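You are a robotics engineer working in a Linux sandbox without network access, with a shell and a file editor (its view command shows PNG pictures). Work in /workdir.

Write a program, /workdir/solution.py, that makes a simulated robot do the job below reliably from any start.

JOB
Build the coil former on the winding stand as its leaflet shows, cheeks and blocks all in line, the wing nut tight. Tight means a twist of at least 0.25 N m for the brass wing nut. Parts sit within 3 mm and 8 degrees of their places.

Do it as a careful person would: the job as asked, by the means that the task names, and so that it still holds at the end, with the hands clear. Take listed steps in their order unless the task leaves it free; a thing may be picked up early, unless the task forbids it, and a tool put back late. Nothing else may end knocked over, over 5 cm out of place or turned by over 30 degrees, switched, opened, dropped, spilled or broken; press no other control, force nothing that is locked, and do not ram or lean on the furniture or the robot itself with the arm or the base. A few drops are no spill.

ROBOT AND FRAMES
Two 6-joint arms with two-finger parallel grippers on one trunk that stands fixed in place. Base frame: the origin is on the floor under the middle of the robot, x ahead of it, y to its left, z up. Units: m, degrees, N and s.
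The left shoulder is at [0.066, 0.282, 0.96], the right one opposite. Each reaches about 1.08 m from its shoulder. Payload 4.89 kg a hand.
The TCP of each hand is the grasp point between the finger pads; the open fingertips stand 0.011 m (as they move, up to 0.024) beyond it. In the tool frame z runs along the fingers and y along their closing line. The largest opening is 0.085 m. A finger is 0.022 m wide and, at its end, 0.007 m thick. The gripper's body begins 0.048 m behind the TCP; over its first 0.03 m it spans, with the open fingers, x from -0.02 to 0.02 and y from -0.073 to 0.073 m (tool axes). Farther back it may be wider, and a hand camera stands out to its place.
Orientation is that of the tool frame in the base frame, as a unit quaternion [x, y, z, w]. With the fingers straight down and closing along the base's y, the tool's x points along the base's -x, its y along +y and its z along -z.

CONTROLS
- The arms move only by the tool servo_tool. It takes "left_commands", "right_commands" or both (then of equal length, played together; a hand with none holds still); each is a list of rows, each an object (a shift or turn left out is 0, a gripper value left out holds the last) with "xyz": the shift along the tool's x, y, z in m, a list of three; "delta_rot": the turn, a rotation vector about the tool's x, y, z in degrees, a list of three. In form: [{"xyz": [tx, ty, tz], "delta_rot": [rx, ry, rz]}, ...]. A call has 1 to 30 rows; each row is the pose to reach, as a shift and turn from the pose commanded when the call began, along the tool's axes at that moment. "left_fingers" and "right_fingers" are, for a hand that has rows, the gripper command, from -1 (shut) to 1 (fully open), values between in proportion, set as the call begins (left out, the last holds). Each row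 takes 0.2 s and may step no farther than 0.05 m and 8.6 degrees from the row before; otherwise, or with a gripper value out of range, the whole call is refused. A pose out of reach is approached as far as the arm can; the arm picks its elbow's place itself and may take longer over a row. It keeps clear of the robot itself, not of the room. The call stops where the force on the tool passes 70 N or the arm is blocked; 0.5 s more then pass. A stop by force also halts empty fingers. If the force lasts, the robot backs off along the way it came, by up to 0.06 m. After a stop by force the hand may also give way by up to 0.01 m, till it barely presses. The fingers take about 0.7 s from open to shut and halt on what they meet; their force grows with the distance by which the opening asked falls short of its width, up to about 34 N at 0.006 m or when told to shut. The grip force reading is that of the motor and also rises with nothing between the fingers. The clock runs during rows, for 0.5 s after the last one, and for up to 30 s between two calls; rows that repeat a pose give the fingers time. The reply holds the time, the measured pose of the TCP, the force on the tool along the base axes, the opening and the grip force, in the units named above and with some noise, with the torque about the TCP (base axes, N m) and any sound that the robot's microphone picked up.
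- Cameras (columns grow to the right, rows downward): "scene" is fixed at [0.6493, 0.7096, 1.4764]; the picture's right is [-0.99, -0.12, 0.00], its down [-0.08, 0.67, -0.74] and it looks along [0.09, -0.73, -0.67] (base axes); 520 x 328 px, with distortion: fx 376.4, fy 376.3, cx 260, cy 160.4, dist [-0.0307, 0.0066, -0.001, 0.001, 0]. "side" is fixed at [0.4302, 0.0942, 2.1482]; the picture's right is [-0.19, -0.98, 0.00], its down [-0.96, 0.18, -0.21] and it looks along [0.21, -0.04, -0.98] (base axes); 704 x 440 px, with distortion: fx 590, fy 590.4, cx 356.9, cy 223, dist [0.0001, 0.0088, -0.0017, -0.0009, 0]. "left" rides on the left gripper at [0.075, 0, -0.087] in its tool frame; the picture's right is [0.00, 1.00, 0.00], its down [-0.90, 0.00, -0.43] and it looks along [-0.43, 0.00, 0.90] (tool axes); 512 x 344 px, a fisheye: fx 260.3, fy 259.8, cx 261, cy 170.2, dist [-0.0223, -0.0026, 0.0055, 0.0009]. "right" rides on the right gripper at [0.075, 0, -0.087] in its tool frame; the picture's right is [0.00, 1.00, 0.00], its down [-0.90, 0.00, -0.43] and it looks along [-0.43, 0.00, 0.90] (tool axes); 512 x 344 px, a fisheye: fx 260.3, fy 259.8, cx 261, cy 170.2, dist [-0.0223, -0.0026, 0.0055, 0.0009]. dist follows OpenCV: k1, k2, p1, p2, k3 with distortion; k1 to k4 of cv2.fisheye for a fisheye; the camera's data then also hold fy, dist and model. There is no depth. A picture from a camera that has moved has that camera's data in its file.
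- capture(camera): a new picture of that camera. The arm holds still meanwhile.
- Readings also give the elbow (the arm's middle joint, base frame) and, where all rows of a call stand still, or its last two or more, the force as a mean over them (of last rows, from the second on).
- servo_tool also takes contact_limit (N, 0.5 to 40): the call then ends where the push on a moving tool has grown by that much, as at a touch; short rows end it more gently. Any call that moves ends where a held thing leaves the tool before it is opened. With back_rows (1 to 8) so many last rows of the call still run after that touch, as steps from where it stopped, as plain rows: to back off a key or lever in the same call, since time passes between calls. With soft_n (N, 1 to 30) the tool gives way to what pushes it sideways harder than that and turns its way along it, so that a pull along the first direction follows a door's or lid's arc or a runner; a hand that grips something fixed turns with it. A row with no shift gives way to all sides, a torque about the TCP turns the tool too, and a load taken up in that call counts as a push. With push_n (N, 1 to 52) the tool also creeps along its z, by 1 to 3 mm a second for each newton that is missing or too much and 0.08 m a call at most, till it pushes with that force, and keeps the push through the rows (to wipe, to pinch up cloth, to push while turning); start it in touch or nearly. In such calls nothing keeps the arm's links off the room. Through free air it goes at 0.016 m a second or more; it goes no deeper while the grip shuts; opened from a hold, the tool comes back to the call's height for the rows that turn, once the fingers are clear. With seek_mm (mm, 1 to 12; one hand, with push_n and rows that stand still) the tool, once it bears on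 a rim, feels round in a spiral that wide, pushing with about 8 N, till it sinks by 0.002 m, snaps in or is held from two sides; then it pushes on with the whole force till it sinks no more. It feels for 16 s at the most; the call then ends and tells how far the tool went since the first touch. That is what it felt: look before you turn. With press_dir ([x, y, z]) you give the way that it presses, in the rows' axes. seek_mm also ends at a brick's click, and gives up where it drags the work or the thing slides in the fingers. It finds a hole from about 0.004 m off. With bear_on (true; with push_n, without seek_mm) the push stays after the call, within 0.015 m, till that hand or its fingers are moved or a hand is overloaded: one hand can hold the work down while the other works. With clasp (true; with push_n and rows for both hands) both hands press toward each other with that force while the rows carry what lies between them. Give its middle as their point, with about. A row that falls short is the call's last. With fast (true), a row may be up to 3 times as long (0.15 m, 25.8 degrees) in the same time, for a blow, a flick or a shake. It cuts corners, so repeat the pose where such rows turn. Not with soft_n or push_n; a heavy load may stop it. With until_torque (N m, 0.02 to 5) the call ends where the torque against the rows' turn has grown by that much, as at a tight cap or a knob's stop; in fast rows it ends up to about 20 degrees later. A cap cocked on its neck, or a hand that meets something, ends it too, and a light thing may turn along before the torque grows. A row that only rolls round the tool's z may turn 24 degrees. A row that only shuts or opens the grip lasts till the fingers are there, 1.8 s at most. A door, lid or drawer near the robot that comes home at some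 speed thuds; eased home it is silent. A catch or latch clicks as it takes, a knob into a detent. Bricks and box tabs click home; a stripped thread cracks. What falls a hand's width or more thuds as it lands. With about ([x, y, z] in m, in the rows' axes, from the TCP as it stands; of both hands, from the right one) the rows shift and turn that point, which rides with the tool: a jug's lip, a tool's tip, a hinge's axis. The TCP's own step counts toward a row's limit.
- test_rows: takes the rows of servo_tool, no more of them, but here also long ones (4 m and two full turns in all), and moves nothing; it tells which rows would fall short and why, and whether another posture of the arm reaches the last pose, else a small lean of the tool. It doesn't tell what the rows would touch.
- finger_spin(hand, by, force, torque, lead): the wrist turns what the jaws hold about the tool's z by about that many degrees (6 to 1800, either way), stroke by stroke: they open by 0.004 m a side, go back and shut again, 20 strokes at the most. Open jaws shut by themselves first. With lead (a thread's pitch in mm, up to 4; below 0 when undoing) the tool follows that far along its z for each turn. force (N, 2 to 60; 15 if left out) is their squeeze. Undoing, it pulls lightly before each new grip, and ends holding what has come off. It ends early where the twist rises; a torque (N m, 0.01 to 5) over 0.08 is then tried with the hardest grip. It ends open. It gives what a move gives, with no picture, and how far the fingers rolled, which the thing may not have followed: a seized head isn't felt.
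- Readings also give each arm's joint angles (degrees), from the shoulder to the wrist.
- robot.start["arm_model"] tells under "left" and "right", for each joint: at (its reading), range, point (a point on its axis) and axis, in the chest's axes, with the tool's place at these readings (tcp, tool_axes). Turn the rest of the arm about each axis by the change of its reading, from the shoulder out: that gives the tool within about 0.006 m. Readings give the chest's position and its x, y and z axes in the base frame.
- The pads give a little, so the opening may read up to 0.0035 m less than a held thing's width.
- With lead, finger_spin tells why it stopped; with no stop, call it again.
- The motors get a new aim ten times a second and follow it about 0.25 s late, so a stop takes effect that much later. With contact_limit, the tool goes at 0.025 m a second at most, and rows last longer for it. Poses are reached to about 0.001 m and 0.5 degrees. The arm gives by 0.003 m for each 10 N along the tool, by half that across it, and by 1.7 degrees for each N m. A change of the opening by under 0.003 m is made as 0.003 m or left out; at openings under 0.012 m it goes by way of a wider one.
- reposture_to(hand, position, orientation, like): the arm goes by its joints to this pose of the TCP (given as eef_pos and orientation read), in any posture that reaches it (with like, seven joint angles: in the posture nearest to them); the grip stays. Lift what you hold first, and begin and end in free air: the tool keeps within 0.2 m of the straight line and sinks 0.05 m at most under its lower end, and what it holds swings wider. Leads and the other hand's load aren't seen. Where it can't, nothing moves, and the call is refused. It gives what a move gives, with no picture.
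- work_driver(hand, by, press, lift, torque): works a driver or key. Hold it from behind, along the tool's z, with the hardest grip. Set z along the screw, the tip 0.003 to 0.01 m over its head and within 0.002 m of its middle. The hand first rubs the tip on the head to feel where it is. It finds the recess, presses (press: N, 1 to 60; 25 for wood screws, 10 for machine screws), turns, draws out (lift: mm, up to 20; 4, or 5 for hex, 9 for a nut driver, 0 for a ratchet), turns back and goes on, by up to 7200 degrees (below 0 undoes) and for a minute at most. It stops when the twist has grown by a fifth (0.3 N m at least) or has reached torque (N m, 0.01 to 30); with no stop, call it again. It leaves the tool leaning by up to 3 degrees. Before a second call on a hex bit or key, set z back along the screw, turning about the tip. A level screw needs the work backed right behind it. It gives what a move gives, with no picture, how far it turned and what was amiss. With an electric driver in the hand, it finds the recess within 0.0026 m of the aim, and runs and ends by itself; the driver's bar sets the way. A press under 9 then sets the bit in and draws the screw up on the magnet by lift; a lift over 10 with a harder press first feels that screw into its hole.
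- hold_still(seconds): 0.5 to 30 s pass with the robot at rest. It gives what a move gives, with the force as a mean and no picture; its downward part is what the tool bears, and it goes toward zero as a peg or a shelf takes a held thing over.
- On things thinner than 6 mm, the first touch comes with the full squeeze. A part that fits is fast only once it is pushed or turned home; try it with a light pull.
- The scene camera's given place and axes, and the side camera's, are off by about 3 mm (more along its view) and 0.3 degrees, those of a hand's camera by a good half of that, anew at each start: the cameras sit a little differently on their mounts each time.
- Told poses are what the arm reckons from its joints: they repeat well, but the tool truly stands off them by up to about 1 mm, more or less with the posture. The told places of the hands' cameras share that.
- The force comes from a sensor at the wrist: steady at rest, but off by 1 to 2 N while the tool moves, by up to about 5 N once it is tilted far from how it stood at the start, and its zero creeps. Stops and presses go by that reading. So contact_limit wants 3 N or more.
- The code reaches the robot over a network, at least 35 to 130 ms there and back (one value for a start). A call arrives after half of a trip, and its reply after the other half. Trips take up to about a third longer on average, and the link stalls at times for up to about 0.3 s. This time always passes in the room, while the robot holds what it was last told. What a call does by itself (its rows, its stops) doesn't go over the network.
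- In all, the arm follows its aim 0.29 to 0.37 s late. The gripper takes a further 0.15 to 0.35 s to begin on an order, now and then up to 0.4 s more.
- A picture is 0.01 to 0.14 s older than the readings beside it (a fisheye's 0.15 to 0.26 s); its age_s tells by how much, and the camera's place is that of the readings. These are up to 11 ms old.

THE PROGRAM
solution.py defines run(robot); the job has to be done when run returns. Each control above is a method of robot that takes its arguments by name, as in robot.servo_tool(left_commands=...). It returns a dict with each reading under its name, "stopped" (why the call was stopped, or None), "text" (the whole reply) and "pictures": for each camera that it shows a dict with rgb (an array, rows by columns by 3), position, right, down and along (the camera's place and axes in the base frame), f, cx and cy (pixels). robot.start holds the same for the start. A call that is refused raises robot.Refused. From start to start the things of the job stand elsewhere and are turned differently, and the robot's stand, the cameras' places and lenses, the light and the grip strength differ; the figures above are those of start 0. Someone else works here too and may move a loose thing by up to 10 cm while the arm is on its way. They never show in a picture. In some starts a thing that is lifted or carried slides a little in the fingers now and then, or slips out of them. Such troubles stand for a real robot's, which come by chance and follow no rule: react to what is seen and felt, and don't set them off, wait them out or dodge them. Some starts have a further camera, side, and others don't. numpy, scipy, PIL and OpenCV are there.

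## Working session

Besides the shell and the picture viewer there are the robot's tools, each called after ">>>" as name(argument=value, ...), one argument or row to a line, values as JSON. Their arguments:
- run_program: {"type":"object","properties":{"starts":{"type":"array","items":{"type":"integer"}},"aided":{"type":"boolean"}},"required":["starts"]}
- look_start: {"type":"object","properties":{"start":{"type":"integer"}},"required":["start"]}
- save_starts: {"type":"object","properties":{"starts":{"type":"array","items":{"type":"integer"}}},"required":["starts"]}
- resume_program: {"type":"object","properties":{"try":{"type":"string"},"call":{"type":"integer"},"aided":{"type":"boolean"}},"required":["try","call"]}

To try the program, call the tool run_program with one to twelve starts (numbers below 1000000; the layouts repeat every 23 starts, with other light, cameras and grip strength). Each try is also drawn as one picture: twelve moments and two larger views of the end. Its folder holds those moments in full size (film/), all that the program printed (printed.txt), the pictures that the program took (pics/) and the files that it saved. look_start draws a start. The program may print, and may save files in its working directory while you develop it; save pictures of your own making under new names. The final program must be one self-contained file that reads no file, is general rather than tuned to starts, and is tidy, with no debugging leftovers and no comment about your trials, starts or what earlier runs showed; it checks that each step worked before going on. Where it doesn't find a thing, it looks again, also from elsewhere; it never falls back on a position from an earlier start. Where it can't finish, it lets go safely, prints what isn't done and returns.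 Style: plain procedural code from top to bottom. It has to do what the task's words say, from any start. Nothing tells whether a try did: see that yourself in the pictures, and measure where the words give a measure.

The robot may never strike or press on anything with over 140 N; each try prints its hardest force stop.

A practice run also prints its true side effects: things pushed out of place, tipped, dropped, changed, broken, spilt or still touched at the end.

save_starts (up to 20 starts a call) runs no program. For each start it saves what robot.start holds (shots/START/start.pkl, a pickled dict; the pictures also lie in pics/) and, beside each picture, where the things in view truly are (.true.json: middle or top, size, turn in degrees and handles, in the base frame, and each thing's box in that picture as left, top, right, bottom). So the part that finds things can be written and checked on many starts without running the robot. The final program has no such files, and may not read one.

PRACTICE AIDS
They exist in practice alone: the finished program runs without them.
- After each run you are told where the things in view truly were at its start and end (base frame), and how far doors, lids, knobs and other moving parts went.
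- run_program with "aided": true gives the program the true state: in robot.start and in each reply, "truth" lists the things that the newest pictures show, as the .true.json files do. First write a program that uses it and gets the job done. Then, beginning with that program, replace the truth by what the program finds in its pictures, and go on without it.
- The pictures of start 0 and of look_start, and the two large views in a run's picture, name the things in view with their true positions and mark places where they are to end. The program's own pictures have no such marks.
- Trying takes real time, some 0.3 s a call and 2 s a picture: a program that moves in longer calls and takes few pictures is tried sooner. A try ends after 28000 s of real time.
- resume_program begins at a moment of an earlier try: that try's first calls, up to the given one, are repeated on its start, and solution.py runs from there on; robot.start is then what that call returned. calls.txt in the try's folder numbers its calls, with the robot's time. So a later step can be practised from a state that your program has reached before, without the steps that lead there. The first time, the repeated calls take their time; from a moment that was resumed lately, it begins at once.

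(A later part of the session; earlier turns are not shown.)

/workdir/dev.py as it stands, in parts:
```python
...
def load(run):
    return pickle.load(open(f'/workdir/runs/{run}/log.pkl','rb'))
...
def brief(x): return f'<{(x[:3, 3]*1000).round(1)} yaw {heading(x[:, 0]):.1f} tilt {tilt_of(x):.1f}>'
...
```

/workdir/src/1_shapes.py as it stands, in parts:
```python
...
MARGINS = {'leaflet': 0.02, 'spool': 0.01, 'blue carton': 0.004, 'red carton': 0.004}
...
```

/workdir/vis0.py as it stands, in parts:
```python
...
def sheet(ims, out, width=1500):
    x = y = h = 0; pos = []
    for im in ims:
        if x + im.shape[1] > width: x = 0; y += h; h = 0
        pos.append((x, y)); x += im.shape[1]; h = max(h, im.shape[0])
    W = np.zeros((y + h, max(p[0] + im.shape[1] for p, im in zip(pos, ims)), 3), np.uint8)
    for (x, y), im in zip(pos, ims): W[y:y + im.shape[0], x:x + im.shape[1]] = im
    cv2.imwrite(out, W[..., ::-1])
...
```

```bash
cd /workdir && echo == 2; sed -n '/^best_grip(medium block)/,$p' runs/016_start2/trace.txt | head -70 | cut -c1-270; grep -n "force on the tool pass\|70" runs/016_start2/trace.txt | grep stopped | grep -v "changed by" | cut -c1-400;  echo == 5; tail -12 runs/016_start5/trace.txt | cut -c1-330; tail -5 runs/016_start5/calls.txt | cut -c1-600
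```

```text
== 2
best_grip(medium block) @134 -> None
best_grip(medium block) @134 -> None
best_grip(medium block) @134 -> None
best_grip(medium block) @134 -> None
best_grip(medium block) @134 -> None
best_grip(medium block) @134 -> None
best_grip(medium block) @134 -> None
best_grip(medium block) @134 -> None
best_grip(medium block) @134 -> None
best_grip(medium block) @134 -> None
best_grip(medium block) @134 -> None
best_grip(medium block) @134 -> None
best_grip(medium block) @134 -> None
best_grip(medium block) @134 -> None
best_grip(medium block) @134 -> None
best_grip(medium block) @134 -> None
best_grip(medium block) @134 -> None
best_grip(medium block) @134 -> None
best_grip(medium block) @134 -> None
best_grip(medium block) @134 -> None
best_grip(medium block) @134 -> None
best_grip(medium block) @134 -> None
best_grip(medium block) @134 -> None
best_drag(medium block) @134 -> [right, <[ 900.8 -397.4  788.8] yaw 180.0 tilt 180.0>, [-0. -0.  0.]]
   [call 135] t 340.6 left 20 [0.5198, 0.3286, 1.1713] F [0.7, 0.0, -0.9] T [0.07, 0.13, -0.04] gap 0.0853 0.1 j7 -43.1 
   [call 136] t 344.3 right 15 [0.9007, -0.3971, 0.8289] F [0.8, -0.4, 0.4] T [0.05, 0.11, 0.01] gap 0.0853 0.1 j7 -7.9 
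   [look 34 call 137] right ['mount', 'f', 'drag']
  recheck medium block seen 0.97 colour 1.00 <[ 896.2 -392.4  730. ] yaw 14.0 tilt 0.0> 3
recheck(medium block) @137 -> True
   [call 138] t 345.5 right 2 [0.8974, -0.3986, 0.7914] F [0.6, -1.1, 0.7] T [0.15, 0.09, 0.01] gap 0.0853 0.1 j7 -7.5 
   [call 139] t 347.8 right 3 [0.8975, -0.3986, 0.7915] F [0.2, -0.9, 0.4] T [0.12, 0.04, 0.02] gap 0.0 33.7 j7 -7.5 
set_gap(right) @139 -> 0.0000
   [call 140] t 353.3 right 30 [0.8975, -0.3969, 0.767] F [0.4, -0.5, 0.6] T [0.07, 0.06, 0.02] gap 0.0 33.8 j7 -7.4 stopped in row 25 (right hand): the force on the tool changed by as much as was asked; the commanded pose now lies on the row's line, as far along as the
feel_to(right) @140 -> -0.0045
   [call 141] t 356.1 right 11 [0.8645, -0.4172, 0.7668] F [2.4, 1.2, 5.5] T [0.11, 0.11, 0.0] gap 0.0 31.7 j7 -9.1 
   [call 142] t 358.0 right 5 [0.8634, -0.418, 0.8038] F [0.4, -0.7, 0.3] T [0.1, 0.06, 0.0] gap 0.0 33.9 j7 -9.2 
   [call 143] t 359.3 right 3 [0.8593, -0.4136, 0.8911] F [1.3, -0.8, -0.3] T [0.1, 0.17, 0.0] gap 0.0853 0.1 j7 -9.4 
   [look 35 call 144] right ['f', 'relocate', 'look_at']
  recheck medium block seen 0.98 colour 1.00 <[ 860.9 -413.9  730. ] yaw 14.1 tilt 0.0> 4
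recheck(medium block) @144 -> True
relocate(medium block) @144 -> None
drag(medium block) @144 -> None
best_grip(medium block) @144 -> [right, <[ 865.6 -412.8  757.2] yaw -165.9 tilt 160.0>, 0.0525]
   [look 36 call 146] right ['f', 'pick', 'approach']
  recheck medium block seen 0.99 colour 1.00 <[ 860.  -413.6  730. ] yaw 14.2 tilt 0.0> 3
recheck(medium block) @146 -> True
best_grip(medium block) @146 -> [right, <[ 864.7 -412.4  757.2] yaw -165.8 tilt 160.0>, 0.0525]
   [call 148] t 364.6 right 9 [0.8645, -0.412, 0.7569] F [1.2, -1.0, -0.6] T [0.11, 0.22, -0.04] gap 0.0524 0.1 j7 -19.9 
feel_to(right) @148 -> -0.0003
   [call 149] t 366.5 right 3 [0.8645, -0.4119, 0.757] F [1.4, -1.0, -0.7] T [0.09, 0.26, -0.03] gap 0.0348 41.3 j7 -19.9 
set_gap(right) @149 -> 0.0348
pick(medium block) @150 -> right
   [call 151] t 369.7 right 5 [0.8637, -0.412, 0.9204] F [1.1, -0.9, -1.5] T [0.11, 0.24, -0.05] gap 0.0348 41.5 j7 -20.0 
   [call 152] t 370.9 right 3 [0.8618, -0.3287, 0.9191] F [1.5, -1.6, -1.0] T [0.2, 0.26, -0.06] gap 0.0413 0.0 j7 4.8 heard: thud
   [call 153] t 372.0 right 2 [0.8617, -0.3285, 0.9393] F [0.8, -0.9, -1.1] T [0.12, 0.18, -0.05] gap 0.0413 0.0 j7 5.3 
   [call 154] t 373.9 right 3 [0.8617, -0.3286, 0.9394] F [0.8, -0.9, -1.1] T [0.13, 0.18, -0.05] gap 0.0 23.0 j7 5.3 
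set_gap(right) @154 -> 0.0000
   [call 155] t 375.1 right 3 [0.8617, -0.3286, 0.9394] F [1.0, -1.0, -1.4] T [0.12, 0.23, -0.05] gap 0.0 23.3 j7 5.3 
set_gap(right) @155 -> 0.0000
put_down(right) @155 -> None
deliver(right) @155 -> False
   [look 37 call 157] right ['f', 'relocate', 'look_at']
  recheck medium block seen 0.90 colour 1.00 <[ 850.9 -385.1  747.4] yaw 2.6 tilt 90.0> 3
recheck(medium block) @157 -> True
relocate(medium block) @157 -> None
best_grip(medium block) @157 -> None
best_grip(medium block) @157 -> None
best_grip(medium block) @157 -> None
best_grip(medium block) @157 -> None
best_grip(medium block) @157 -> None
379:   [call 190] t 444.0 right 11 [0.8504, -0.3913, 0.7887] F [0.5, -0.4, 1.4] T [0.1, 0.14, 0.01] gap 0.0 32.0 j7 -7.7 stops so far: 1, the hardest at 70 N stopped in row 11 (right hand): the force on the tool passed its limit at 70 N (the readings are from after the stop); the commanded pose is now the measured one
== 5
  recheck second large cheek seen 0.97 colour 1.00 <[709.1 120.8 744.5] yaw 67.5 tilt 13.1> 4
recheck(second large cheek) @127 -> True
best_grip(second large cheek) @127 -> [left, <[693.9  85.5 760.8] yaw 67.6 tilt 132.0>, 0.0751]
   [call 129] t 317.1 left 9 [0.6941, 0.0854, 0.7611] F [-2.4, 0.7, 1.8] T [-0.25, -0.19, -0.28] gap 0.0751 0.0 j7 -76.6 
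feel_to(left) @129 -> 0.0003
   [call 130] t 319.1 left 3 [0.6936, 0.0849, 0.762] F [-1.3, -0.2, 3.9] T [-0.21, -0.18, -0.33] gap 0.0569 43.7 j7 -76.7 
set_gap(left) @130 -> 0.0569
pick(second large cheek) @131 -> left
   [call 132] t 322.3 left 24 [0.6942, 0.0851, 0.9199] F [-2.2, 0.4, 0.8] T [-0.12, -0.21, -0.26] gap 0.0449 0.8 j7 -76.9 heard: thud stopped in row 6 (left hand): the held thing left the tool; the commanded pose is now the measured one
   [call 134] t 323.7 left 3 [0.6941, 0.0851, 0.9202] F [-2.2, 0.7, 0.7] T [-0.14, -0.22, -0.28] gap 0.0 35.4 j7 -76.9 heard: thud
set_gap(left) @134 -> 0.0000
put_down(left) @134 -> None
130 319.1 s servo_tool
131 320.6 s servo_tool
132 322.3 s servo_tool
133 323.7 s servo_tool
134 327.7 s servo_tool
```

```bash
cd /workdir && echo == 9; tail -n 34 runs/016_start9/trace.txt | cut -c1-270; echo == 8;  sed -n '/^best_grip(collar)/,$p' runs/016_start8/trace.txt | grep -v "^best_grip" | cut -c1-270; python3 - <<'E'
from dev import *
ims=[]
for r in ('016_start2','016_start7','016_start8','016_start9'):
    a=load(r); ims+=[cv2.resize(a[-1]['pic']['rgb'],None,fx=1.4,fy=1.4,interpolation=cv2.INTER_CUBIC)]
    print(r,{k:brief(v) for k,v in a[-1]['places'].items() if k in MARGINS})
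sheet(ims,'v/a.png')
E
```

```text
== 9
   [call 301] t 710.4 left 5 [0.8633, 0.0133, 0.8273] F [0.7, 1.3, -0.2] T [-0.19, 0.08, -0.05] gap 0.0 19.9 j7 -1.5 
   [call 302] t 712.0 left 4 [0.8574, 0.0089, 0.8916] F [-0.5, 0.6, 0.1] T [-0.08, -0.07, 0.0] gap 0.0852 0.2 j7 18.4 
   [look 67 call 303] left ['f', 'relocate', 'look_at']
  recheck medium block seen 0.97 colour 1.00 <[859.6   9.6 747.4] yaw 148.7 tilt 90.0> 6
recheck(medium block) @303 -> True
relocate(medium block) @303 -> None
drag(medium block) @303 -> None
best_grip(medium block) @303 -> None
best_grip(medium block) @303 -> None
best_grip(medium block) @303 -> None
best_grip(medium block) @303 -> None
best_grip(medium block) @303 -> None
best_grip(medium block) @303 -> None
best_grip(medium block) @303 -> None
best_grip(medium block) @303 -> None
best_grip(medium block) @303 -> None
best_drag(medium block) @303 -> [left, <[863.8  12.5 791.2] yaw 140.0 tilt 160.0>, [ 0. -0.  0.]]
   [call 304] t 715.4 left 6 [0.8634, 0.0125, 0.8308] F [1.0, 1.6, 0.3] T [-0.19, 0.15, -0.05] gap 0.0852 0.1 j7 -22.3 
   [look 68 call 305] left ['mount', 'f', 'drag']
  recheck medium block seen 0.90 colour 1.00 <[859.9   9.3 747.4] yaw 148.9 tilt 90.0> 17
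recheck(medium block) @305 -> True
   [call 306] t 716.8 left 1 [0.864, 0.0124, 0.8109] F [1.1, 1.3, 0.1] T [-0.15, 0.15, -0.05] gap 0.0852 0.0 j7 -22.7 
   [call 307] t 719.2 left 3 [0.864, 0.0125, 0.8114] F [0.9, 1.4, -0.5] T [-0.2, 0.11, -0.05] gap 0.0 20.8 j7 -22.7 
set_gap(left) @307 -> 0.0000
   [call 308] t 723.9 left 30 [0.8643, 0.0126, 0.7909] F [0.7, 1.2, 1.0] T [-0.15, 0.11, -0.05] gap 0.0 20.5 j7 -22.7 stopped in row 21 (left hand): the force on the tool changed by as much as was asked; the commanded pose now lies on the row's line, as far along as the
feel_to(left) @308 -> -0.0003
   [call 309] t 726.8 left 10 [0.9033, 0.0114, 0.791] F [-1.8, 1.9, 6.2] T [-0.19, 0.18, -0.05] gap 0.0 15.1 j7 -23.4 
   [call 310] t 728.5 left 5 [0.9039, 0.0115, 0.8276] F [0.9, 1.4, 0.1] T [-0.18, 0.11, -0.07] gap 0.0 20.2 j7 -23.4 
   [call 311] t 730.5 left 6 [0.8672, 0.0231, 0.8874] F [0.6, 1.4, -0.3] T [-0.17, 0.05, -0.03] gap 0.0852 0.1 j7 17.8 
   [look 69 call 312] left ['f', 'relocate', 'look_at']
  recheck medium block seen 0.89 colour 1.00 <[895.8   7.9 747.3] yaw 148.7 tilt 89.9> 18
recheck(medium block) @312 -> True
relocate(medium block) @312 -> None
drag(medium block) @312 -> None
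== 8
best_drag(collar) @275 -> [right, <[1041.  -317.7  783.1] yaw 180.0 tilt 140.0>, [-0.1  0.   0. ]]
   [call 276] t 661.7 left 20 [0.519, 0.3267, 1.1718] F [1.5, 1.7, 0.1] T [-0.17, 0.19, -0.17] gap 0.0853 0.1 j7 -42.2 
   [call 277] t 667.5 right 20 [1.0417, -0.3186, 0.824] F [1.0, -1.0, -0.3] T [0.1, 0.08, 0.07] gap 0.0853 0.2 j7 -1.6 
   [look 56 call 278] right ['mount', 'f', 'drag']
  recheck collar seen 0.80 colour 0.70 <[1049.3 -315.4  730. ] yaw 15.0 tilt 0.0> 8
recheck(collar) @278 -> True
   [call 279] t 669.2 right 2 [1.0472, -0.3154, 0.7893] F [1.1, -1.3, -0.6] T [0.15, 0.06, 0.1] gap 0.0853 0.0 j7 -1.9 
   [call 280] t 671.5 right 3 [1.0472, -0.3155, 0.7894] F [1.3, -1.4, -0.5] T [0.16, 0.08, 0.12] gap 0.0 31.5 j7 -1.9 
set_gap(right) @280 -> 0.0000
   [call 281] t 677.1 right 30 [1.0473, -0.3155, 0.7654] F [1.3, -1.2, -0.6] T [0.13, -0.01, 0.09] gap 0.0 31.3 j7 -1.9 stopped in row 25 (right hand): the force on the tool changed by as much as was asked; the commanded pose now lies on the row's line, as far along as 
feel_to(right) @281 -> -0.0039
   [call 282] t 682.1 right 21 [0.9832, -0.2689, 0.7635] F [3.5, -2.8, 7.2] T [0.14, -0.07, 0.09] gap 0.0 28.5 j7 1.1 
   [call 283] t 683.8 right 5 [0.9828, -0.2681, 0.799] F [1.1, -1.6, -0.9] T [0.18, 0.04, 0.12] gap 0.0 31.0 j7 1.2 
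   [call 284] t 686.3 right 4 [0.9484, -0.2736, 0.8858] F [0.7, -0.4, -0.6] T [0.07, 0.07, -0.01] gap 0.0853 0.0 j7 0.2 
   [look 57 call 285] right ['f', 'relocate', 'look_at']
  recheck collar seen 0.85 colour 1.00 <[1071.8 -245.7  746.7] yaw 7.8 tilt 87.2> 24
recheck(collar) @285 -> True
relocate(collar) @285 -> None
drag(collar) @285 -> None
best_drag(collar) @285 -> None
016_start2 {'leaflet': '<[1084.3   41.5  729.9] yaw -90.5 tilt 0.1>', 'blue carton': '<[ 731.3 -471.2  730. ] yaw 8.0 tilt 0.0>', 'red carton': '<[ 880.9 -501.4  730. ] yaw 75.7 tilt 0.0>', 'spool': '<[1146.3 -280.4  730. ] yaw -1.5 tilt 0.0>'}
016_start7 {'leaflet': '<[1016.7  161.7  729.9] yaw -101.7 tilt 0.1>', 'blue carton': '<[ 731.3 -421.   730. ] yaw 8.2 tilt 0.0>', 'red carton': '<[ 880.5 -451.5  730. ] yaw 77.5 tilt 0.0>'}
016_start8 {'leaflet': '<[1012.2  -54.7  729.9] yaw -76.6 tilt 0.0>', 'blue carton': '<[ 729.9 -519.8  730. ] yaw 8.2 tilt 0.0>', 'red carton': '<[ 879.4 -547.8  730. ] yaw 78.5 tilt 0.0>'}
016_start9 {'leaflet': '<[1028.8  -61.8  730. ] yaw -80.8 tilt 0.3>', 'blue carton': '<[ 730.7 -570.2  730. ] yaw 8.1 tilt 0.0>', 'red carton': '<[ 882.3 -599.1  730. ] yaw 78.5 tilt 0.0>'}
```

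View /workdir/v/a.png

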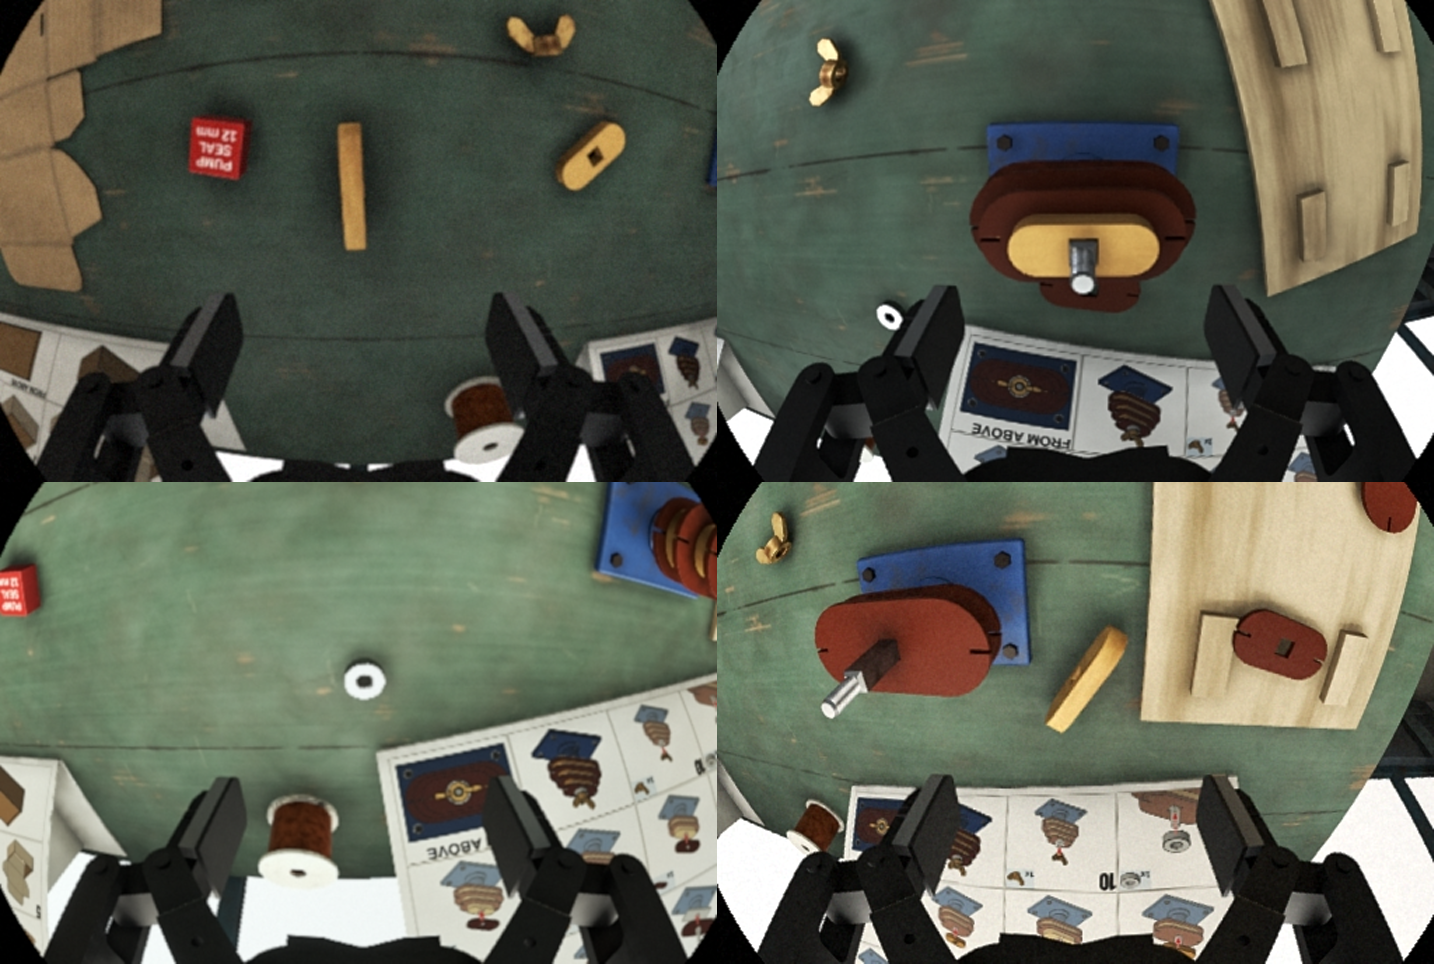

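```bash
cd /workdir && ls && wc -l src/*.py && cat build.sh && cat src/1_shapes.py src/2_vision.py
```

```text
__pycache__
build.sh
cal.pkl
dev.py
devtail.py
e1.py
e2.py
e3.py
e4.py
e5.py
ed.py
jobs.pkl
layouts.pkl
lib0.py
ls_true.py
mont.py
pics
runs
shots
solution.py
src
src_v1
start0
t.py
t_hand.py
t_loose.py
t_nutfit.py
t_nutfit2.py
t_plan.py
t_recheck.py
t_survey.py
v
vis0.py
x1.py
x_drop.py
  210 src/1_shapes.py
  235 src/2_vision.py
  232 src/3_arms.py
  149 src/4_search.py
  164 src/5_plan.py
  215 src/6_job.py
   88 src/7_nut.py
   43 src/8_run.py
 1336 total
#!/bin/bash
cd /workdir
if [ "$1" = final ]; then cat src/[0-9]*.py | grep -v '# DEV$' > solution.py; else cat src/[0-9]*.py devtail.py $1 > solution.py; fi
python3 -m py_compile solution.py && wc -l solution.py
"""Build the coil former: thread cheeks, blocks and collar onto the arbor, then tighten the wing nut.

Poses are 4 x 4 matrices in the base frame. A thing's origin is the middle of its underside and
its x runs along its length. Lengths are in metres and angles in degrees.
"""
import functools
import itertools

import cv2
import numpy as np
from numpy.linalg import inv, norm
from scipy import ndimage
from scipy.spatial import ConvexHull
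from scipy.spatial.transform import Rotation

UP = np.array([0.0, 0.0, 1.0])
LEVEL = np.array([1.0, 1.0, 0.0])
BENCH = 0.73                # height of the bench top
BOARD = 0.007               # thickness of the parts board
RIBS = 0.018                # height of the board's ribs
PLATE = 0.0495              # height of the stand's plate, where the stack begins
SHOULDER = 0.107            # height at which the square arbor ends and the stud begins
STUD = 0.130                # height of the stud's end
LEAD_IN = 0.002             # the nut sinks this far onto the stud before its thread takes
PITCH = 0.0015
SPAN = 0.054                # width of the nut across its wings
WING_TIP = 0.0195           # height at which the nut is widest
NUT = 'wing nut'
STACK = ['first large cheek', 'large block', 'second large cheek', 'medium block',
         'medium cheek', 'small block', 'small cheek', 'collar']
PARTS = STACK + [NUT]


# ---------------------------------------------------------------- geometry

def shift(offset):
    pose = np.eye(4)
    pose[:3, 3] = offset
    return pose


def turn(x=0.0, y=0.0, z=0.0):
    """The pose that turns by this rotation vector."""
    pose = np.eye(4)
    pose[:3, :3] = cv2.Rodrigues(np.radians([x, y, z], dtype=float))[0]
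    return pose


def turn_of(pose):
    return Rotation.from_matrix(pose[:3, :3]).as_rotvec(degrees=True)


def about(point, motion):
    """The same motion, made about a point."""
    return shift(point) @ motion @ shift(-np.asarray(point))


def apply(pose, points):
    return np.asarray(points, float) @ pose[:3, :3].T + pose[:3, 3]


def is_near(one, two, distance, angle):
    return norm((one - two)[:3, 3]) < distance and norm(turn_of(inv(one) @ two)) < angle


def unit(vectors):
    return vectors / (norm(vectors, axis=-1, keepdims=True) + 1e-12)


def heading(vector):
    return np.degrees(np.arctan2(vector[1], vector[0]))


def tilt_of(pose):
    return np.degrees(np.arccos(np.clip(pose[2, 2], -1, 1)))


def wrap(angle, period=360):
    return (angle + period / 2) % period - period / 2


def rectangle(length, width):
    return np.array([[1, 1], [-1, 1], [-1, -1], [1, -1]]) * [length / 2, width / 2]


def oval(length, width):
    angle = (np.arange(32) + 0.5) * np.pi / 16
    return np.c_[np.cos(angle) * width + np.sign(np.cos(angle)) * (length - width), np.sin(angle) * width] / 2


def prism(ring, low, high):
    """A convex solid, given by its two rims."""
    return np.array([np.c_[ring, np.full(len(ring), level)] for level in (low, high)])


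def along_ring(ring, spacing):
    """Evenly spaced points round a closed polygon, and its direction at each."""
    sides = np.roll(ring, -1, axis=0) - ring
    ends = np.r_[0, np.cumsum(norm(sides, axis=1))]
    count = max(8, round(ends[-1] / spacing))
    way = (np.arange(count) + 0.5) * ends[-1] / count
    side = np.searchsorted(ends, way) - 1
    return ring[side] + unit(sides[side]) * (way - ends[side])[:, None], unit(sides[side])


# ---------------------------------------------------------------- what the things look like

def make_shape(colour, solids, holes=(), period=180, rests=(np.eye(4),), painted=None):
    """A thing's solids, the ways it can rest, and sample points on all its rims.

    The first `painted` solids have the colour. A turn by `period` leaves the thing the same.
    """
    size = np.ptp(np.vstack([solid.reshape(-1, 3) for solid in solids]), axis=0)
    rims = []
    for number, solid in enumerate(list(solids) + list(holes)):
        rise = solid[1, 0] - solid[0, 0]
        hole = number >= len(solids)
        for ring, to_other in [(solid[1], -rise), (solid[0], rise)]:
            for point, tangent in zip(*along_ring(ring, max(0.001, size.max() / 60))):
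                outward = unit(np.cross(tangent, rise)) * (-1 if hole else 1)
                rims.append((point, tangent, outward, to_other, number, hole))
    shape = dict(zip(('point', 'tangent', 'outward', 'to_other', 'solid', 'hole'), map(np.array, zip(*rims))))
    return dict(shape, colour=colour, solids=solids, holes=holes, period=period, rests=rests, size=size,
                painted=painted or len(solids), faces=[faces_of(solid) for solid in solids])


def faces_of(solid):
    return np.unique(ConvexHull(solid.reshape(-1, 3)).equations.round(7), axis=0)


def former_part(colour, length, width, height, rests):
    return make_shape(colour, [prism(oval(length, width), 0, height)],
                      [prism(rectangle(0.0126, 0.0126), 0, height)], rests=rests)


def on_side(width, height):
    return shift(UP * width / 2) @ turn(x=90) @ shift(UP * -height / 2)


def cheek(length, width):
    return former_part('red', length, width, 0.005, [shift(UP * level) for level in (RIBS, BOARD, 0)])


def block(length, width):
    return former_part('wood', length, width, 0.013, [np.eye(4), on_side(width, 0.013)])


def wing_nut():
    outline = np.array([[9, 2.4], [14.8, 3.4], [22.8, 11.6], [26.8, 19.3],
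                        [25.2, 24.7], [21.5, 27.7], [14.8, 24.4], [8.3, 12.3]]) / 1000
    wing = apply(turn(x=90), prism(outline, -0.0024, 0.0024))
    on_tips = shift(UP * 0.0092) @ turn(x=118) @ shift(UP * -0.014)
    return make_shape('brass', [prism(oval(0.023, 0.023), 0, 0.012), wing, apply(turn(z=180), wing)],
                      [prism(oval(0.01, 0.01), 0, 0.012)], period=360,
                      rests=[on_side(0.023, 0.028), on_tips, np.eye(4)])


LEAFLET_FACE = turn(x=60)
SHAPES = {
    'first large cheek': cheek(0.1203, 0.0574),
    'second large cheek': cheek(0.1203, 0.0574),
    'medium cheek': cheek(0.1004, 0.0484),
    'small cheek': cheek(0.0804, 0.0394),
    'large block': block(0.1029, 0.0436),
    'medium block': block(0.0849, 0.0347),
    'small block': block(0.0670, 0.0257),
    'collar': make_shape('grey', [prism(oval(0.0275, 0.0275), 0, 0.010)],
                         [prism(oval(0.0116, 0.0116), 0, 0.010)], rests=[np.eye(4), on_side(0.0275, 0.010)]),
    NUT: wing_nut(),
    'stand': make_shape('blue', [prism(rectangle(0.126, 0.087), 0, 0.008),
                                 prism(rectangle(0.089, 0.039), PLATE - 0.005, PLATE),
                                 prism(rectangle(0.012, 0.012), PLATE, SHOULDER - 0.003),
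                                 prism(oval(0.0088, 0.0088), SHOULDER, STUD)], painted=1),
    'leaflet': make_shape('grey', [apply(LEAFLET_FACE, prism(rectangle(0.42, 0.305) + [0, 0.1525], -1e-4, 0))]),
    'board': make_shape('warm', [prism(rectangle(0.28, 0.2), 0, BOARD)]),
    'spool': make_shape('grey', [prism(oval(0.072, 0.072), 0.063, 0.066)], period=1),
    'blue carton': make_shape('blue', [prism(rectangle(0.044, 0.044), 0, 0.017)], period=90),
    'red carton': make_shape('red', [prism(rectangle(0.038, 0.038), 0, 0.020)], period=90),
}
STACK_TOP = PLATE + sum(SHAPES[part]['size'][2] for part in STACK)
RIB_SOLIDS = [prism(rectangle(0.059, 0.024) + [x, y], 0, RIBS) for x in (-0.08, 0.08) for y in (-0.055, 0.055)]
MARGINS = {'leaflet': 0.02, 'spool': 0.01, 'blue carton': 0.004, 'red carton': 0.004}
CAMERA = shift([0.075, 0, -0.087]) @ turn(y=-25.4)


def tip_depth(gap):
    """How far the fingertips stand beyond the TCP: the fingers swing on links."""
    return np.sqrt(0.0575 ** 2 - (gap / 2 - 0.0056) ** 2) - 0.033


def jaw_solids(gap):
    """Pads, finger links and palm in the tool frame."""
    y, z = gap / 2, tip_depth(gap)
    profiles = [(0.022, [(y, z), (y + 0.0075, z), (y + 0.0075, z - 0.038), (y, z - 0.038)]),
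                (0.015, [(y + 0.007, z - 0.003), (y + 0.013, z - 0.008), (y + 0.018, z - 0.04), (y + 0.007, z - 0.04)]),
                (0.027, [(y, z - 0.036), (y + 0.018, z - 0.036), (y + 0.036, z - 0.044), (y + 0.03, z - 0.058)]),
                (0.039, [(y + 0.002, z - 0.04), (y + 0.015, z - 0.042), (0.02, -0.08), (0.007, -0.075)]),
                (0.027, [(y + 0.02, z - 0.048), (y + 0.036, z - 0.044), (0.075, -0.07), (0.06, -0.095)]),
                (0.040, [(0, -0.05), (0.025, -0.05), (0.04, -0.095), (0, -0.095)])]
    half = [prism(np.array(ring), -width / 2, width / 2)[..., [2, 0, 1]] for width, ring in profiles]
    return half + [solid * [1, -1, 1] for solid in half]


def wrist_solids():
    """The gripper's housing, its plug box, the hand camera and the wrist in the tool frame."""
    return [prism(oval(0.08, 0.08), -0.19, -0.085), prism(oval(0.1, 0.1), -0.3, -0.19),
            prism(rectangle(0.022, 0.044) - [0.047, 0], -0.13, -0.083),
            apply(CAMERA, prism(rectangle(0.03, 0.03), -0.028, 0))]


# ---------------------------------------------------------------- pictures

def project(view, points):
    """The pixels at which points show."""
    x, y, z = np.moveaxis(apply(inv(view['pose']), points), -1, 0)
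    k = np.r_[view.get('dist', []), np.zeros(5)]
    if view.get('model') == 'fisheye':
        radius = np.hypot(x, y) + 1e-12
        angle = np.arctan2(radius, z)
        scale = angle * np.polyval([k[3], k[2], k[1], k[0], 1], angle ** 2) / radius
        u, v = x * scale, y * scale
    else:
        x, y = x / np.maximum(z, 0.01), y / np.maximum(z, 0.01)
        square = np.minimum(x * x + y * y, 2)
        scale = np.polyval([k[4], k[1], k[0], 1], square)
        u = x * scale + 2 * k[2] * x * y + k[3] * (square + 2 * x * x)
        v = y * scale + 2 * k[3] * x * y + k[2] * (square + 2 * y * y)
    return np.stack([view['f'] * u + view['cx'], view.get('fy', view['f']) * v + view['cy']], axis=-1)


def sample(image, pixels, outside=0):
    pixels = pixels.astype(np.float32)
    return cv2.remap(image, pixels[..., 0], pixels[..., 1], cv2.INTER_LINEAR, borderValue=outside)


def filled(size, outlines):
    """A mask of the convex hulls of these sets of pixels."""
    mask = np.zeros(size, np.uint8)
    for outline in outlines:
        corners = np.round(np.clip(outline, -5000, 5000).reshape(-1, 2) * 16).astype(np.int32)
        cv2.fillConvexPoly(mask, cv2.convexHull(corners), 1, shift=4)
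    return mask > 0


def best_first(scored):
    return sorted(scored, key=lambda item: -item[0])


def ramp(value, low, high):
    return np.clip((value - low) / (high - low), 0, 1)


def colour_maps(rgb, clear):
    """How well each pixel fits each material. The green bench serves as the reference for light and cast."""
    red, green, blue = np.moveaxis(np.log(cv2.GaussianBlur(rgb, (0, 0), 0.8) + 6), -1, 0)
    tones = np.stack([red - green, green - blue, (red + green + blue) / 3])
    greenness = cv2.blur(np.minimum(green - red + 0.04, green - blue - 0.04), (11, 11))
    bench = clear & (greenness > np.percentile(greenness[clear], 96) - 0.035)
    redder, yellower, brighter = tones - np.median(tones[:, bench], axis=1)[:, None, None]
    warmer = redder + yellower
    return {'red': ramp(redder, 0.35, 0.55) * ramp(redder - yellower, 0.15, 0.35),
            'wood': ramp(warmer + 0.4 * np.maximum(brighter, 0), 0.15, 0.4) * ramp(yellower, -0.08, 0.02)
            * ramp(redder - yellower, 0.4, 0.25),
            'brass': ramp(warmer + 0.3 * np.maximum(brighter, 0), 0.12, 0.4) * ramp(redder - yellower, 0.4, 0.2),
            'warm': ramp(warmer + 0.3 * np.maximum(brighter, 0), 0.12, 0.3) * ramp(yellower, -0.14, -0.06),
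            'grey': ramp(redder - yellower, 0.1, 0.2) * ramp(abs(warmer + 0.04), 0.28, 0.14),
            'blue': ramp(-warmer, 0.25, 0.5)}


def make_view(picture, blockers=(), correction=np.eye(4)):
    """A picture with its camera's pose, the pixels that no blocker covers, and its colour maps."""
    told = shift(picture['position'])
    told[:3, :3] = Rotation.from_matrix(np.array([picture[key] for key in ('right', 'down', 'along')]).T).as_matrix()
    view = dict(picture, pose=told @ correction, rgb=np.asarray(picture['rgb'], np.float32))
    covered = filled(view['rgb'].shape[:2], [project(view, solid) for solid in blockers])
    if view.get('model') == 'fisheye':
        rows, columns = np.indices(covered.shape)
        covered |= np.hypot(columns - view['cx'], rows - view['cy']) > view['f']
    view['clear'] = ndimage.binary_erosion(~covered, iterations=3)
    view['colours'] = colour_maps(view['rgb'], view['clear'])
    return view


def template(shape, pose, sight, level, cell):
    """What a thing covers of a level plane, seen along `sight`, as a filter: its colour inside, none around."""
    half = int((norm(shape['size'][:2]) / 2 + 0.015) / cell) + 4

    def cover(solids):
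        points = [apply(pose, solid) for solid in solids]
        return filled((2 * half + 1,) * 2,
                      [(p - sight * (p[..., 2:] - level) / sight[2])[..., :2] / cell + half for p in points])

    body = cover(shape['solids'][:shape['painted']])
    hole = cover([hole[1] for hole in shape['holes'] if pose[2, 2] > 0.9])
    inside = body & ~hole
    around = ndimage.binary_dilation(body, iterations=3) & ~cover(shape['solids']) | ndimage.binary_erosion(hole)
    return (inside / max(inside.sum(), 1) - around / max(around.sum(), 1)).astype(np.float32)


def sightings(view, shape, centre, radius, count):
    """The best few places within a radius where a thing's colour has its outline, as (match, pose)."""
    cell = max(np.clip(shape['size'][1] / 18, 0.0015, 0.008), radius / 200)
    level = min(0.01, shape['size'][2] / 2) + shape['solids'][0][..., 2].min()
    steps = np.arange(-radius - shape['size'][0], radius + shape['size'][0], cell)
    x, y = np.meshgrid(centre[0] + steps, centre[1] + steps)
    colour = np.where(view['clear'], view['colours'][shape['colour']], 0.3).astype(np.float32)
    sight = np.array([centre[0], centre[1], BENCH]) - view['pose'][:3, 3]
    found = []
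    for rest in shape['rests']:
        height = level + (rest[2, 3] if rest[2, 2] > 0.9 else 0)
        plan = sample(colour, project(view, np.stack([x, y, np.full_like(x, BENCH + height)], axis=-1)), 0.3)
        poses = [turn(z=yaw) @ rest for yaw in range(0, shape['period'], 10)]
        matches = np.array([cv2.filter2D(plan, -1, template(shape, pose, sight, height, cell)) for pose in poses])
        best = matches.max(axis=0) * (np.hypot(x - centre[0], y - centre[1]) < radius)
        for _ in range(count):
            at = np.unravel_index(best.argmax(), best.shape)
            found.append((best[at], shift([x[at], y[at], BENCH]) @ poses[matches[:, at[0], at[1]].argmax()]))
            best[np.hypot(x - x[at], y - y[at]) < shape['size'][0] / 2 + 0.01] = 0
    return [sighting for sighting in found if sighting[0] > 0.25]


def hidden(points, eye, faces, margin):
    """Which points a convex solid hides from the eye."""
    near = points @ faces[:, :3].T + faces[:, 3] - margin
    far = faces[:, :3] @ eye + faces[:, 3] - margin
    crossing = near / np.where(abs(near - far) > 1e-12, near - far, 1e-12)
    enters = np.where(near > 0, np.where(far > 0, 2, crossing), 0).max(axis=1)
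    leaves = np.where((near <= 0) & (far > 0), crossing, 1).min(axis=1)
    return enters < leaves


def find_edges(view, shape, pose, reach):
    """For each rim point in sight: the point, the edge found within `reach` pixels of it,
    the direction across that edge, how much the point counts, and how distinct the edge is."""
    eye = apply(inv(pose), view['pose'][:3, 3])
    sight = unit(eye - shape['point'])
    end_shows = (sight * shape['to_other']).sum(axis=1) < 0
    side_shows = (sight * shape['outward']).sum(axis=1) > 0
    shows = end_shows | side_shows & ~shape['hole']
    for number, faces in enumerate(shape['faces']):
        shows &= (shape['solid'] == number) | ~hidden(shape['point'] + sight * 0.002, eye, faces, 0.0005)
    points = apply(pose, shape['point'][shows])
    pixels = project(view, points)
    along = unit(project(view, points + shape['tangent'][shows] @ pose[:3, :3].T * 1e-4) - pixels)
    across = along[:, ::-1] * [1, -1]
    depth = abs(((project(view, points + shape['to_other'][shows] @ pose[:3, :3].T) - pixels) * across).sum(axis=1))
    counts = np.where(end_shows[shows], 1.0, 0.3) * np.where(side_shows[shows] & (depth > 0.5) & (depth < 3.5), 0.2, 1)
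    counts *= sample(view['clear'].astype(np.float32), pixels[None])[0] > 0.99

    steps = np.arange(-reach - 1.5, reach + 1.6, 0.5)
    line = pixels[:, None] + across[:, None] * steps[:, None]
    profile = np.mean([sample(view['rgb'], line + along[:, None] * side) for side in (-1.5, -0.5, 0.5, 1.5)], axis=0)
    slope = 2 * norm(ndimage.gaussian_filter1d(profile, 1.2, axis=1, order=1, mode='nearest'), axis=2)
    before, middle, after = slope[:, :-2], slope[:, 1:-1], slope[:, 2:]
    peaks = middle * ((middle >= before) & (middle > after) & (abs(steps[1:-1]) <= reach))
    at = np.arange(len(points)), (peaks * np.exp(-(steps[1:-1] / reach) ** 2)).argmax(axis=1)
    fine = (before[at] - after[at]) / np.minimum(before[at] - 2 * middle[at] + after[at], -1e-6)
    offset = steps[at[1] + 1] + np.clip(fine, -1, 1) / 4
    distinct = ramp(peaks[at] / (profile.mean(axis=(1, 2)) + 30), 0.02, 0.08)
    return points, pixels + across * offset[:, None], across, counts, distinct


def fit(views, shape, pose, spread, axes=np.eye(3), lens_spread=(1e-7,) * 6, reaches=(6, 4, 3, 2, 1.5)):
    """Move a thing till its rims lie on the pictures' edges.

    `spread` tells how far it may be off along and about `axes`; `lens_spread` tells the same of the
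    camera on its mount. Returns the share of the rims that was seen, the pose, and the camera's correction.
    """
    stiffness = np.r_[spread, lens_spread] ** -2.0
    pivot = apply(pose, UP * min(shape['size'][2] / 2, 0.02))
    change = np.zeros(12)

    def current():
        motion = shift(axes @ change[:3]) @ about(pivot, turn(*axes @ change[3:6]))
        correction = shift(change[6:9]) @ turn(*change[9:])
        return motion @ pose, correction, [dict(view, pose=view['pose'] @ correction) for view in views]

    for reach in reaches:
        found_at, _, cameras = current()
        edges = [find_edges(view, shape, found_at, reach) for view in cameras]
        for _ in range(3):
            moved, _, cameras = current()
            normal, pull, seen, expected = np.diag(stiffness), stiffness * change, 0.0, 1.0
            for view, (points, pixels, across, counts, distinct) in zip(cameras, edges):
                points = apply(moved @ inv(found_at), points)
                misses = ((project(view, points + np.eye(4)[:, None, 1:] * 1e-5) - pixels) * across).sum(axis=2)
                miss, slope = misses[0], (misses[1:] - misses[0]).T / 1e-5
                lens, eye = view['pose'][:3, :3], view['pose'][:3, 3]
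                rows = np.c_[slope @ axes, np.radians(np.cross(points - pivot, slope)) @ axes,
                             -slope @ lens, -np.radians(np.cross(points - eye, slope)) @ lens]
                weight = counts * distinct / (1 + (2.5 * miss / reach) ** 2) ** 2
                normal = normal + rows.T @ (rows * weight[:, None])
                pull = pull + rows.T @ (weight * miss)
                seen += (counts * distinct * ramp(abs(miss), 1.3, 0.6)).sum()
                expected += counts.sum()
            change -= np.linalg.solve(normal, pull)
    return seen / expected, *current()[:2]


def colour_share(view, shape, pose):
    """How much of a thing at this pose has its colour."""
    points = np.vstack([0.8 * solid.reshape(-1, 3) + 0.2 * solid.mean(axis=(0, 1)) for solid in shape['solids']])
    return sample(view['colours'][shape['colour']], project(view, apply(pose, points))[None]).mean()


RESTING = (0.02, 0.02, 0.0001, 0.1, 0.1, 20)
LOOSE = (0.02, 0.02, 0.01, 12, 12, 20)


def apart(found):
    """Of finds that lie together, only the best."""
    found = best_first(found)
    return [(score, pose) for rank, (score, pose) in enumerate(found)
            if all(norm((pose - better)[:2, 3]) > 0.025 for _, better in found[:rank])]


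def recognise(view, shape, centre, radius):
    """The few places within a radius where a thing most likely rests, as (score, pose)."""
    results = []
    for _, rough in apart(sightings(view, shape, centre, radius, 3))[:4]:
        for match, guess in sightings(view, shape, rough[:3, 3], 0.03, 1):
            seen, pose, _ = fit([view], shape, guess, RESTING)
            results.append((seen * ramp(match, 0.1, 0.7), pose))
    return apart(results)


def find_leaflet(views, stand):
    """The leaflet is a white sheet that leans back and faces the stand, with bench round its foot."""
    inside = [(x, y, 0) for x in (-0.2, -0.1, 0, 0.1, 0.2) for y in (0.01, 0.05, 0.1, 0.28)]
    below = [(x, -0.012, 0) for x in (-0.18, -0.09, 0, 0.09, 0.18)]
    beside = [(x, y, 0) for x in (-0.228, 0.228) for y in (0.01, 0.04, 0.07, 0.1)]
    probes = apply(LEAFLET_FACE, inside + below + beside)
    weights = np.r_[np.full(len(inside), 0.06), np.full(len(below + beside), -0.1)]
    places = np.array(list(itertools.product(np.arange(-0.3, 0.3, 0.02), np.arange(0.08, 0.36, 0.012), [0])))
    found = []
    for yaw in range(0, 360, 4):
        facing = shift(stand[:3, 3]) @ turn(z=yaw)
        points = apply(facing, places[:, None] + probes)
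        match = sum(sample((view['colours']['grey'] - 0.5) * view['clear'], project(view, points)) @ weights
                    for view in views)
        found.append((match.max(), facing @ shift(places[match.argmax()])))
    fits = [fit(views, SHAPES['leaflet'], pose, RESTING, reaches=(8, 6, 4, 3))[:2] for _, pose in best_first(found)[:20]]
    return best_first(fits)[0]
```

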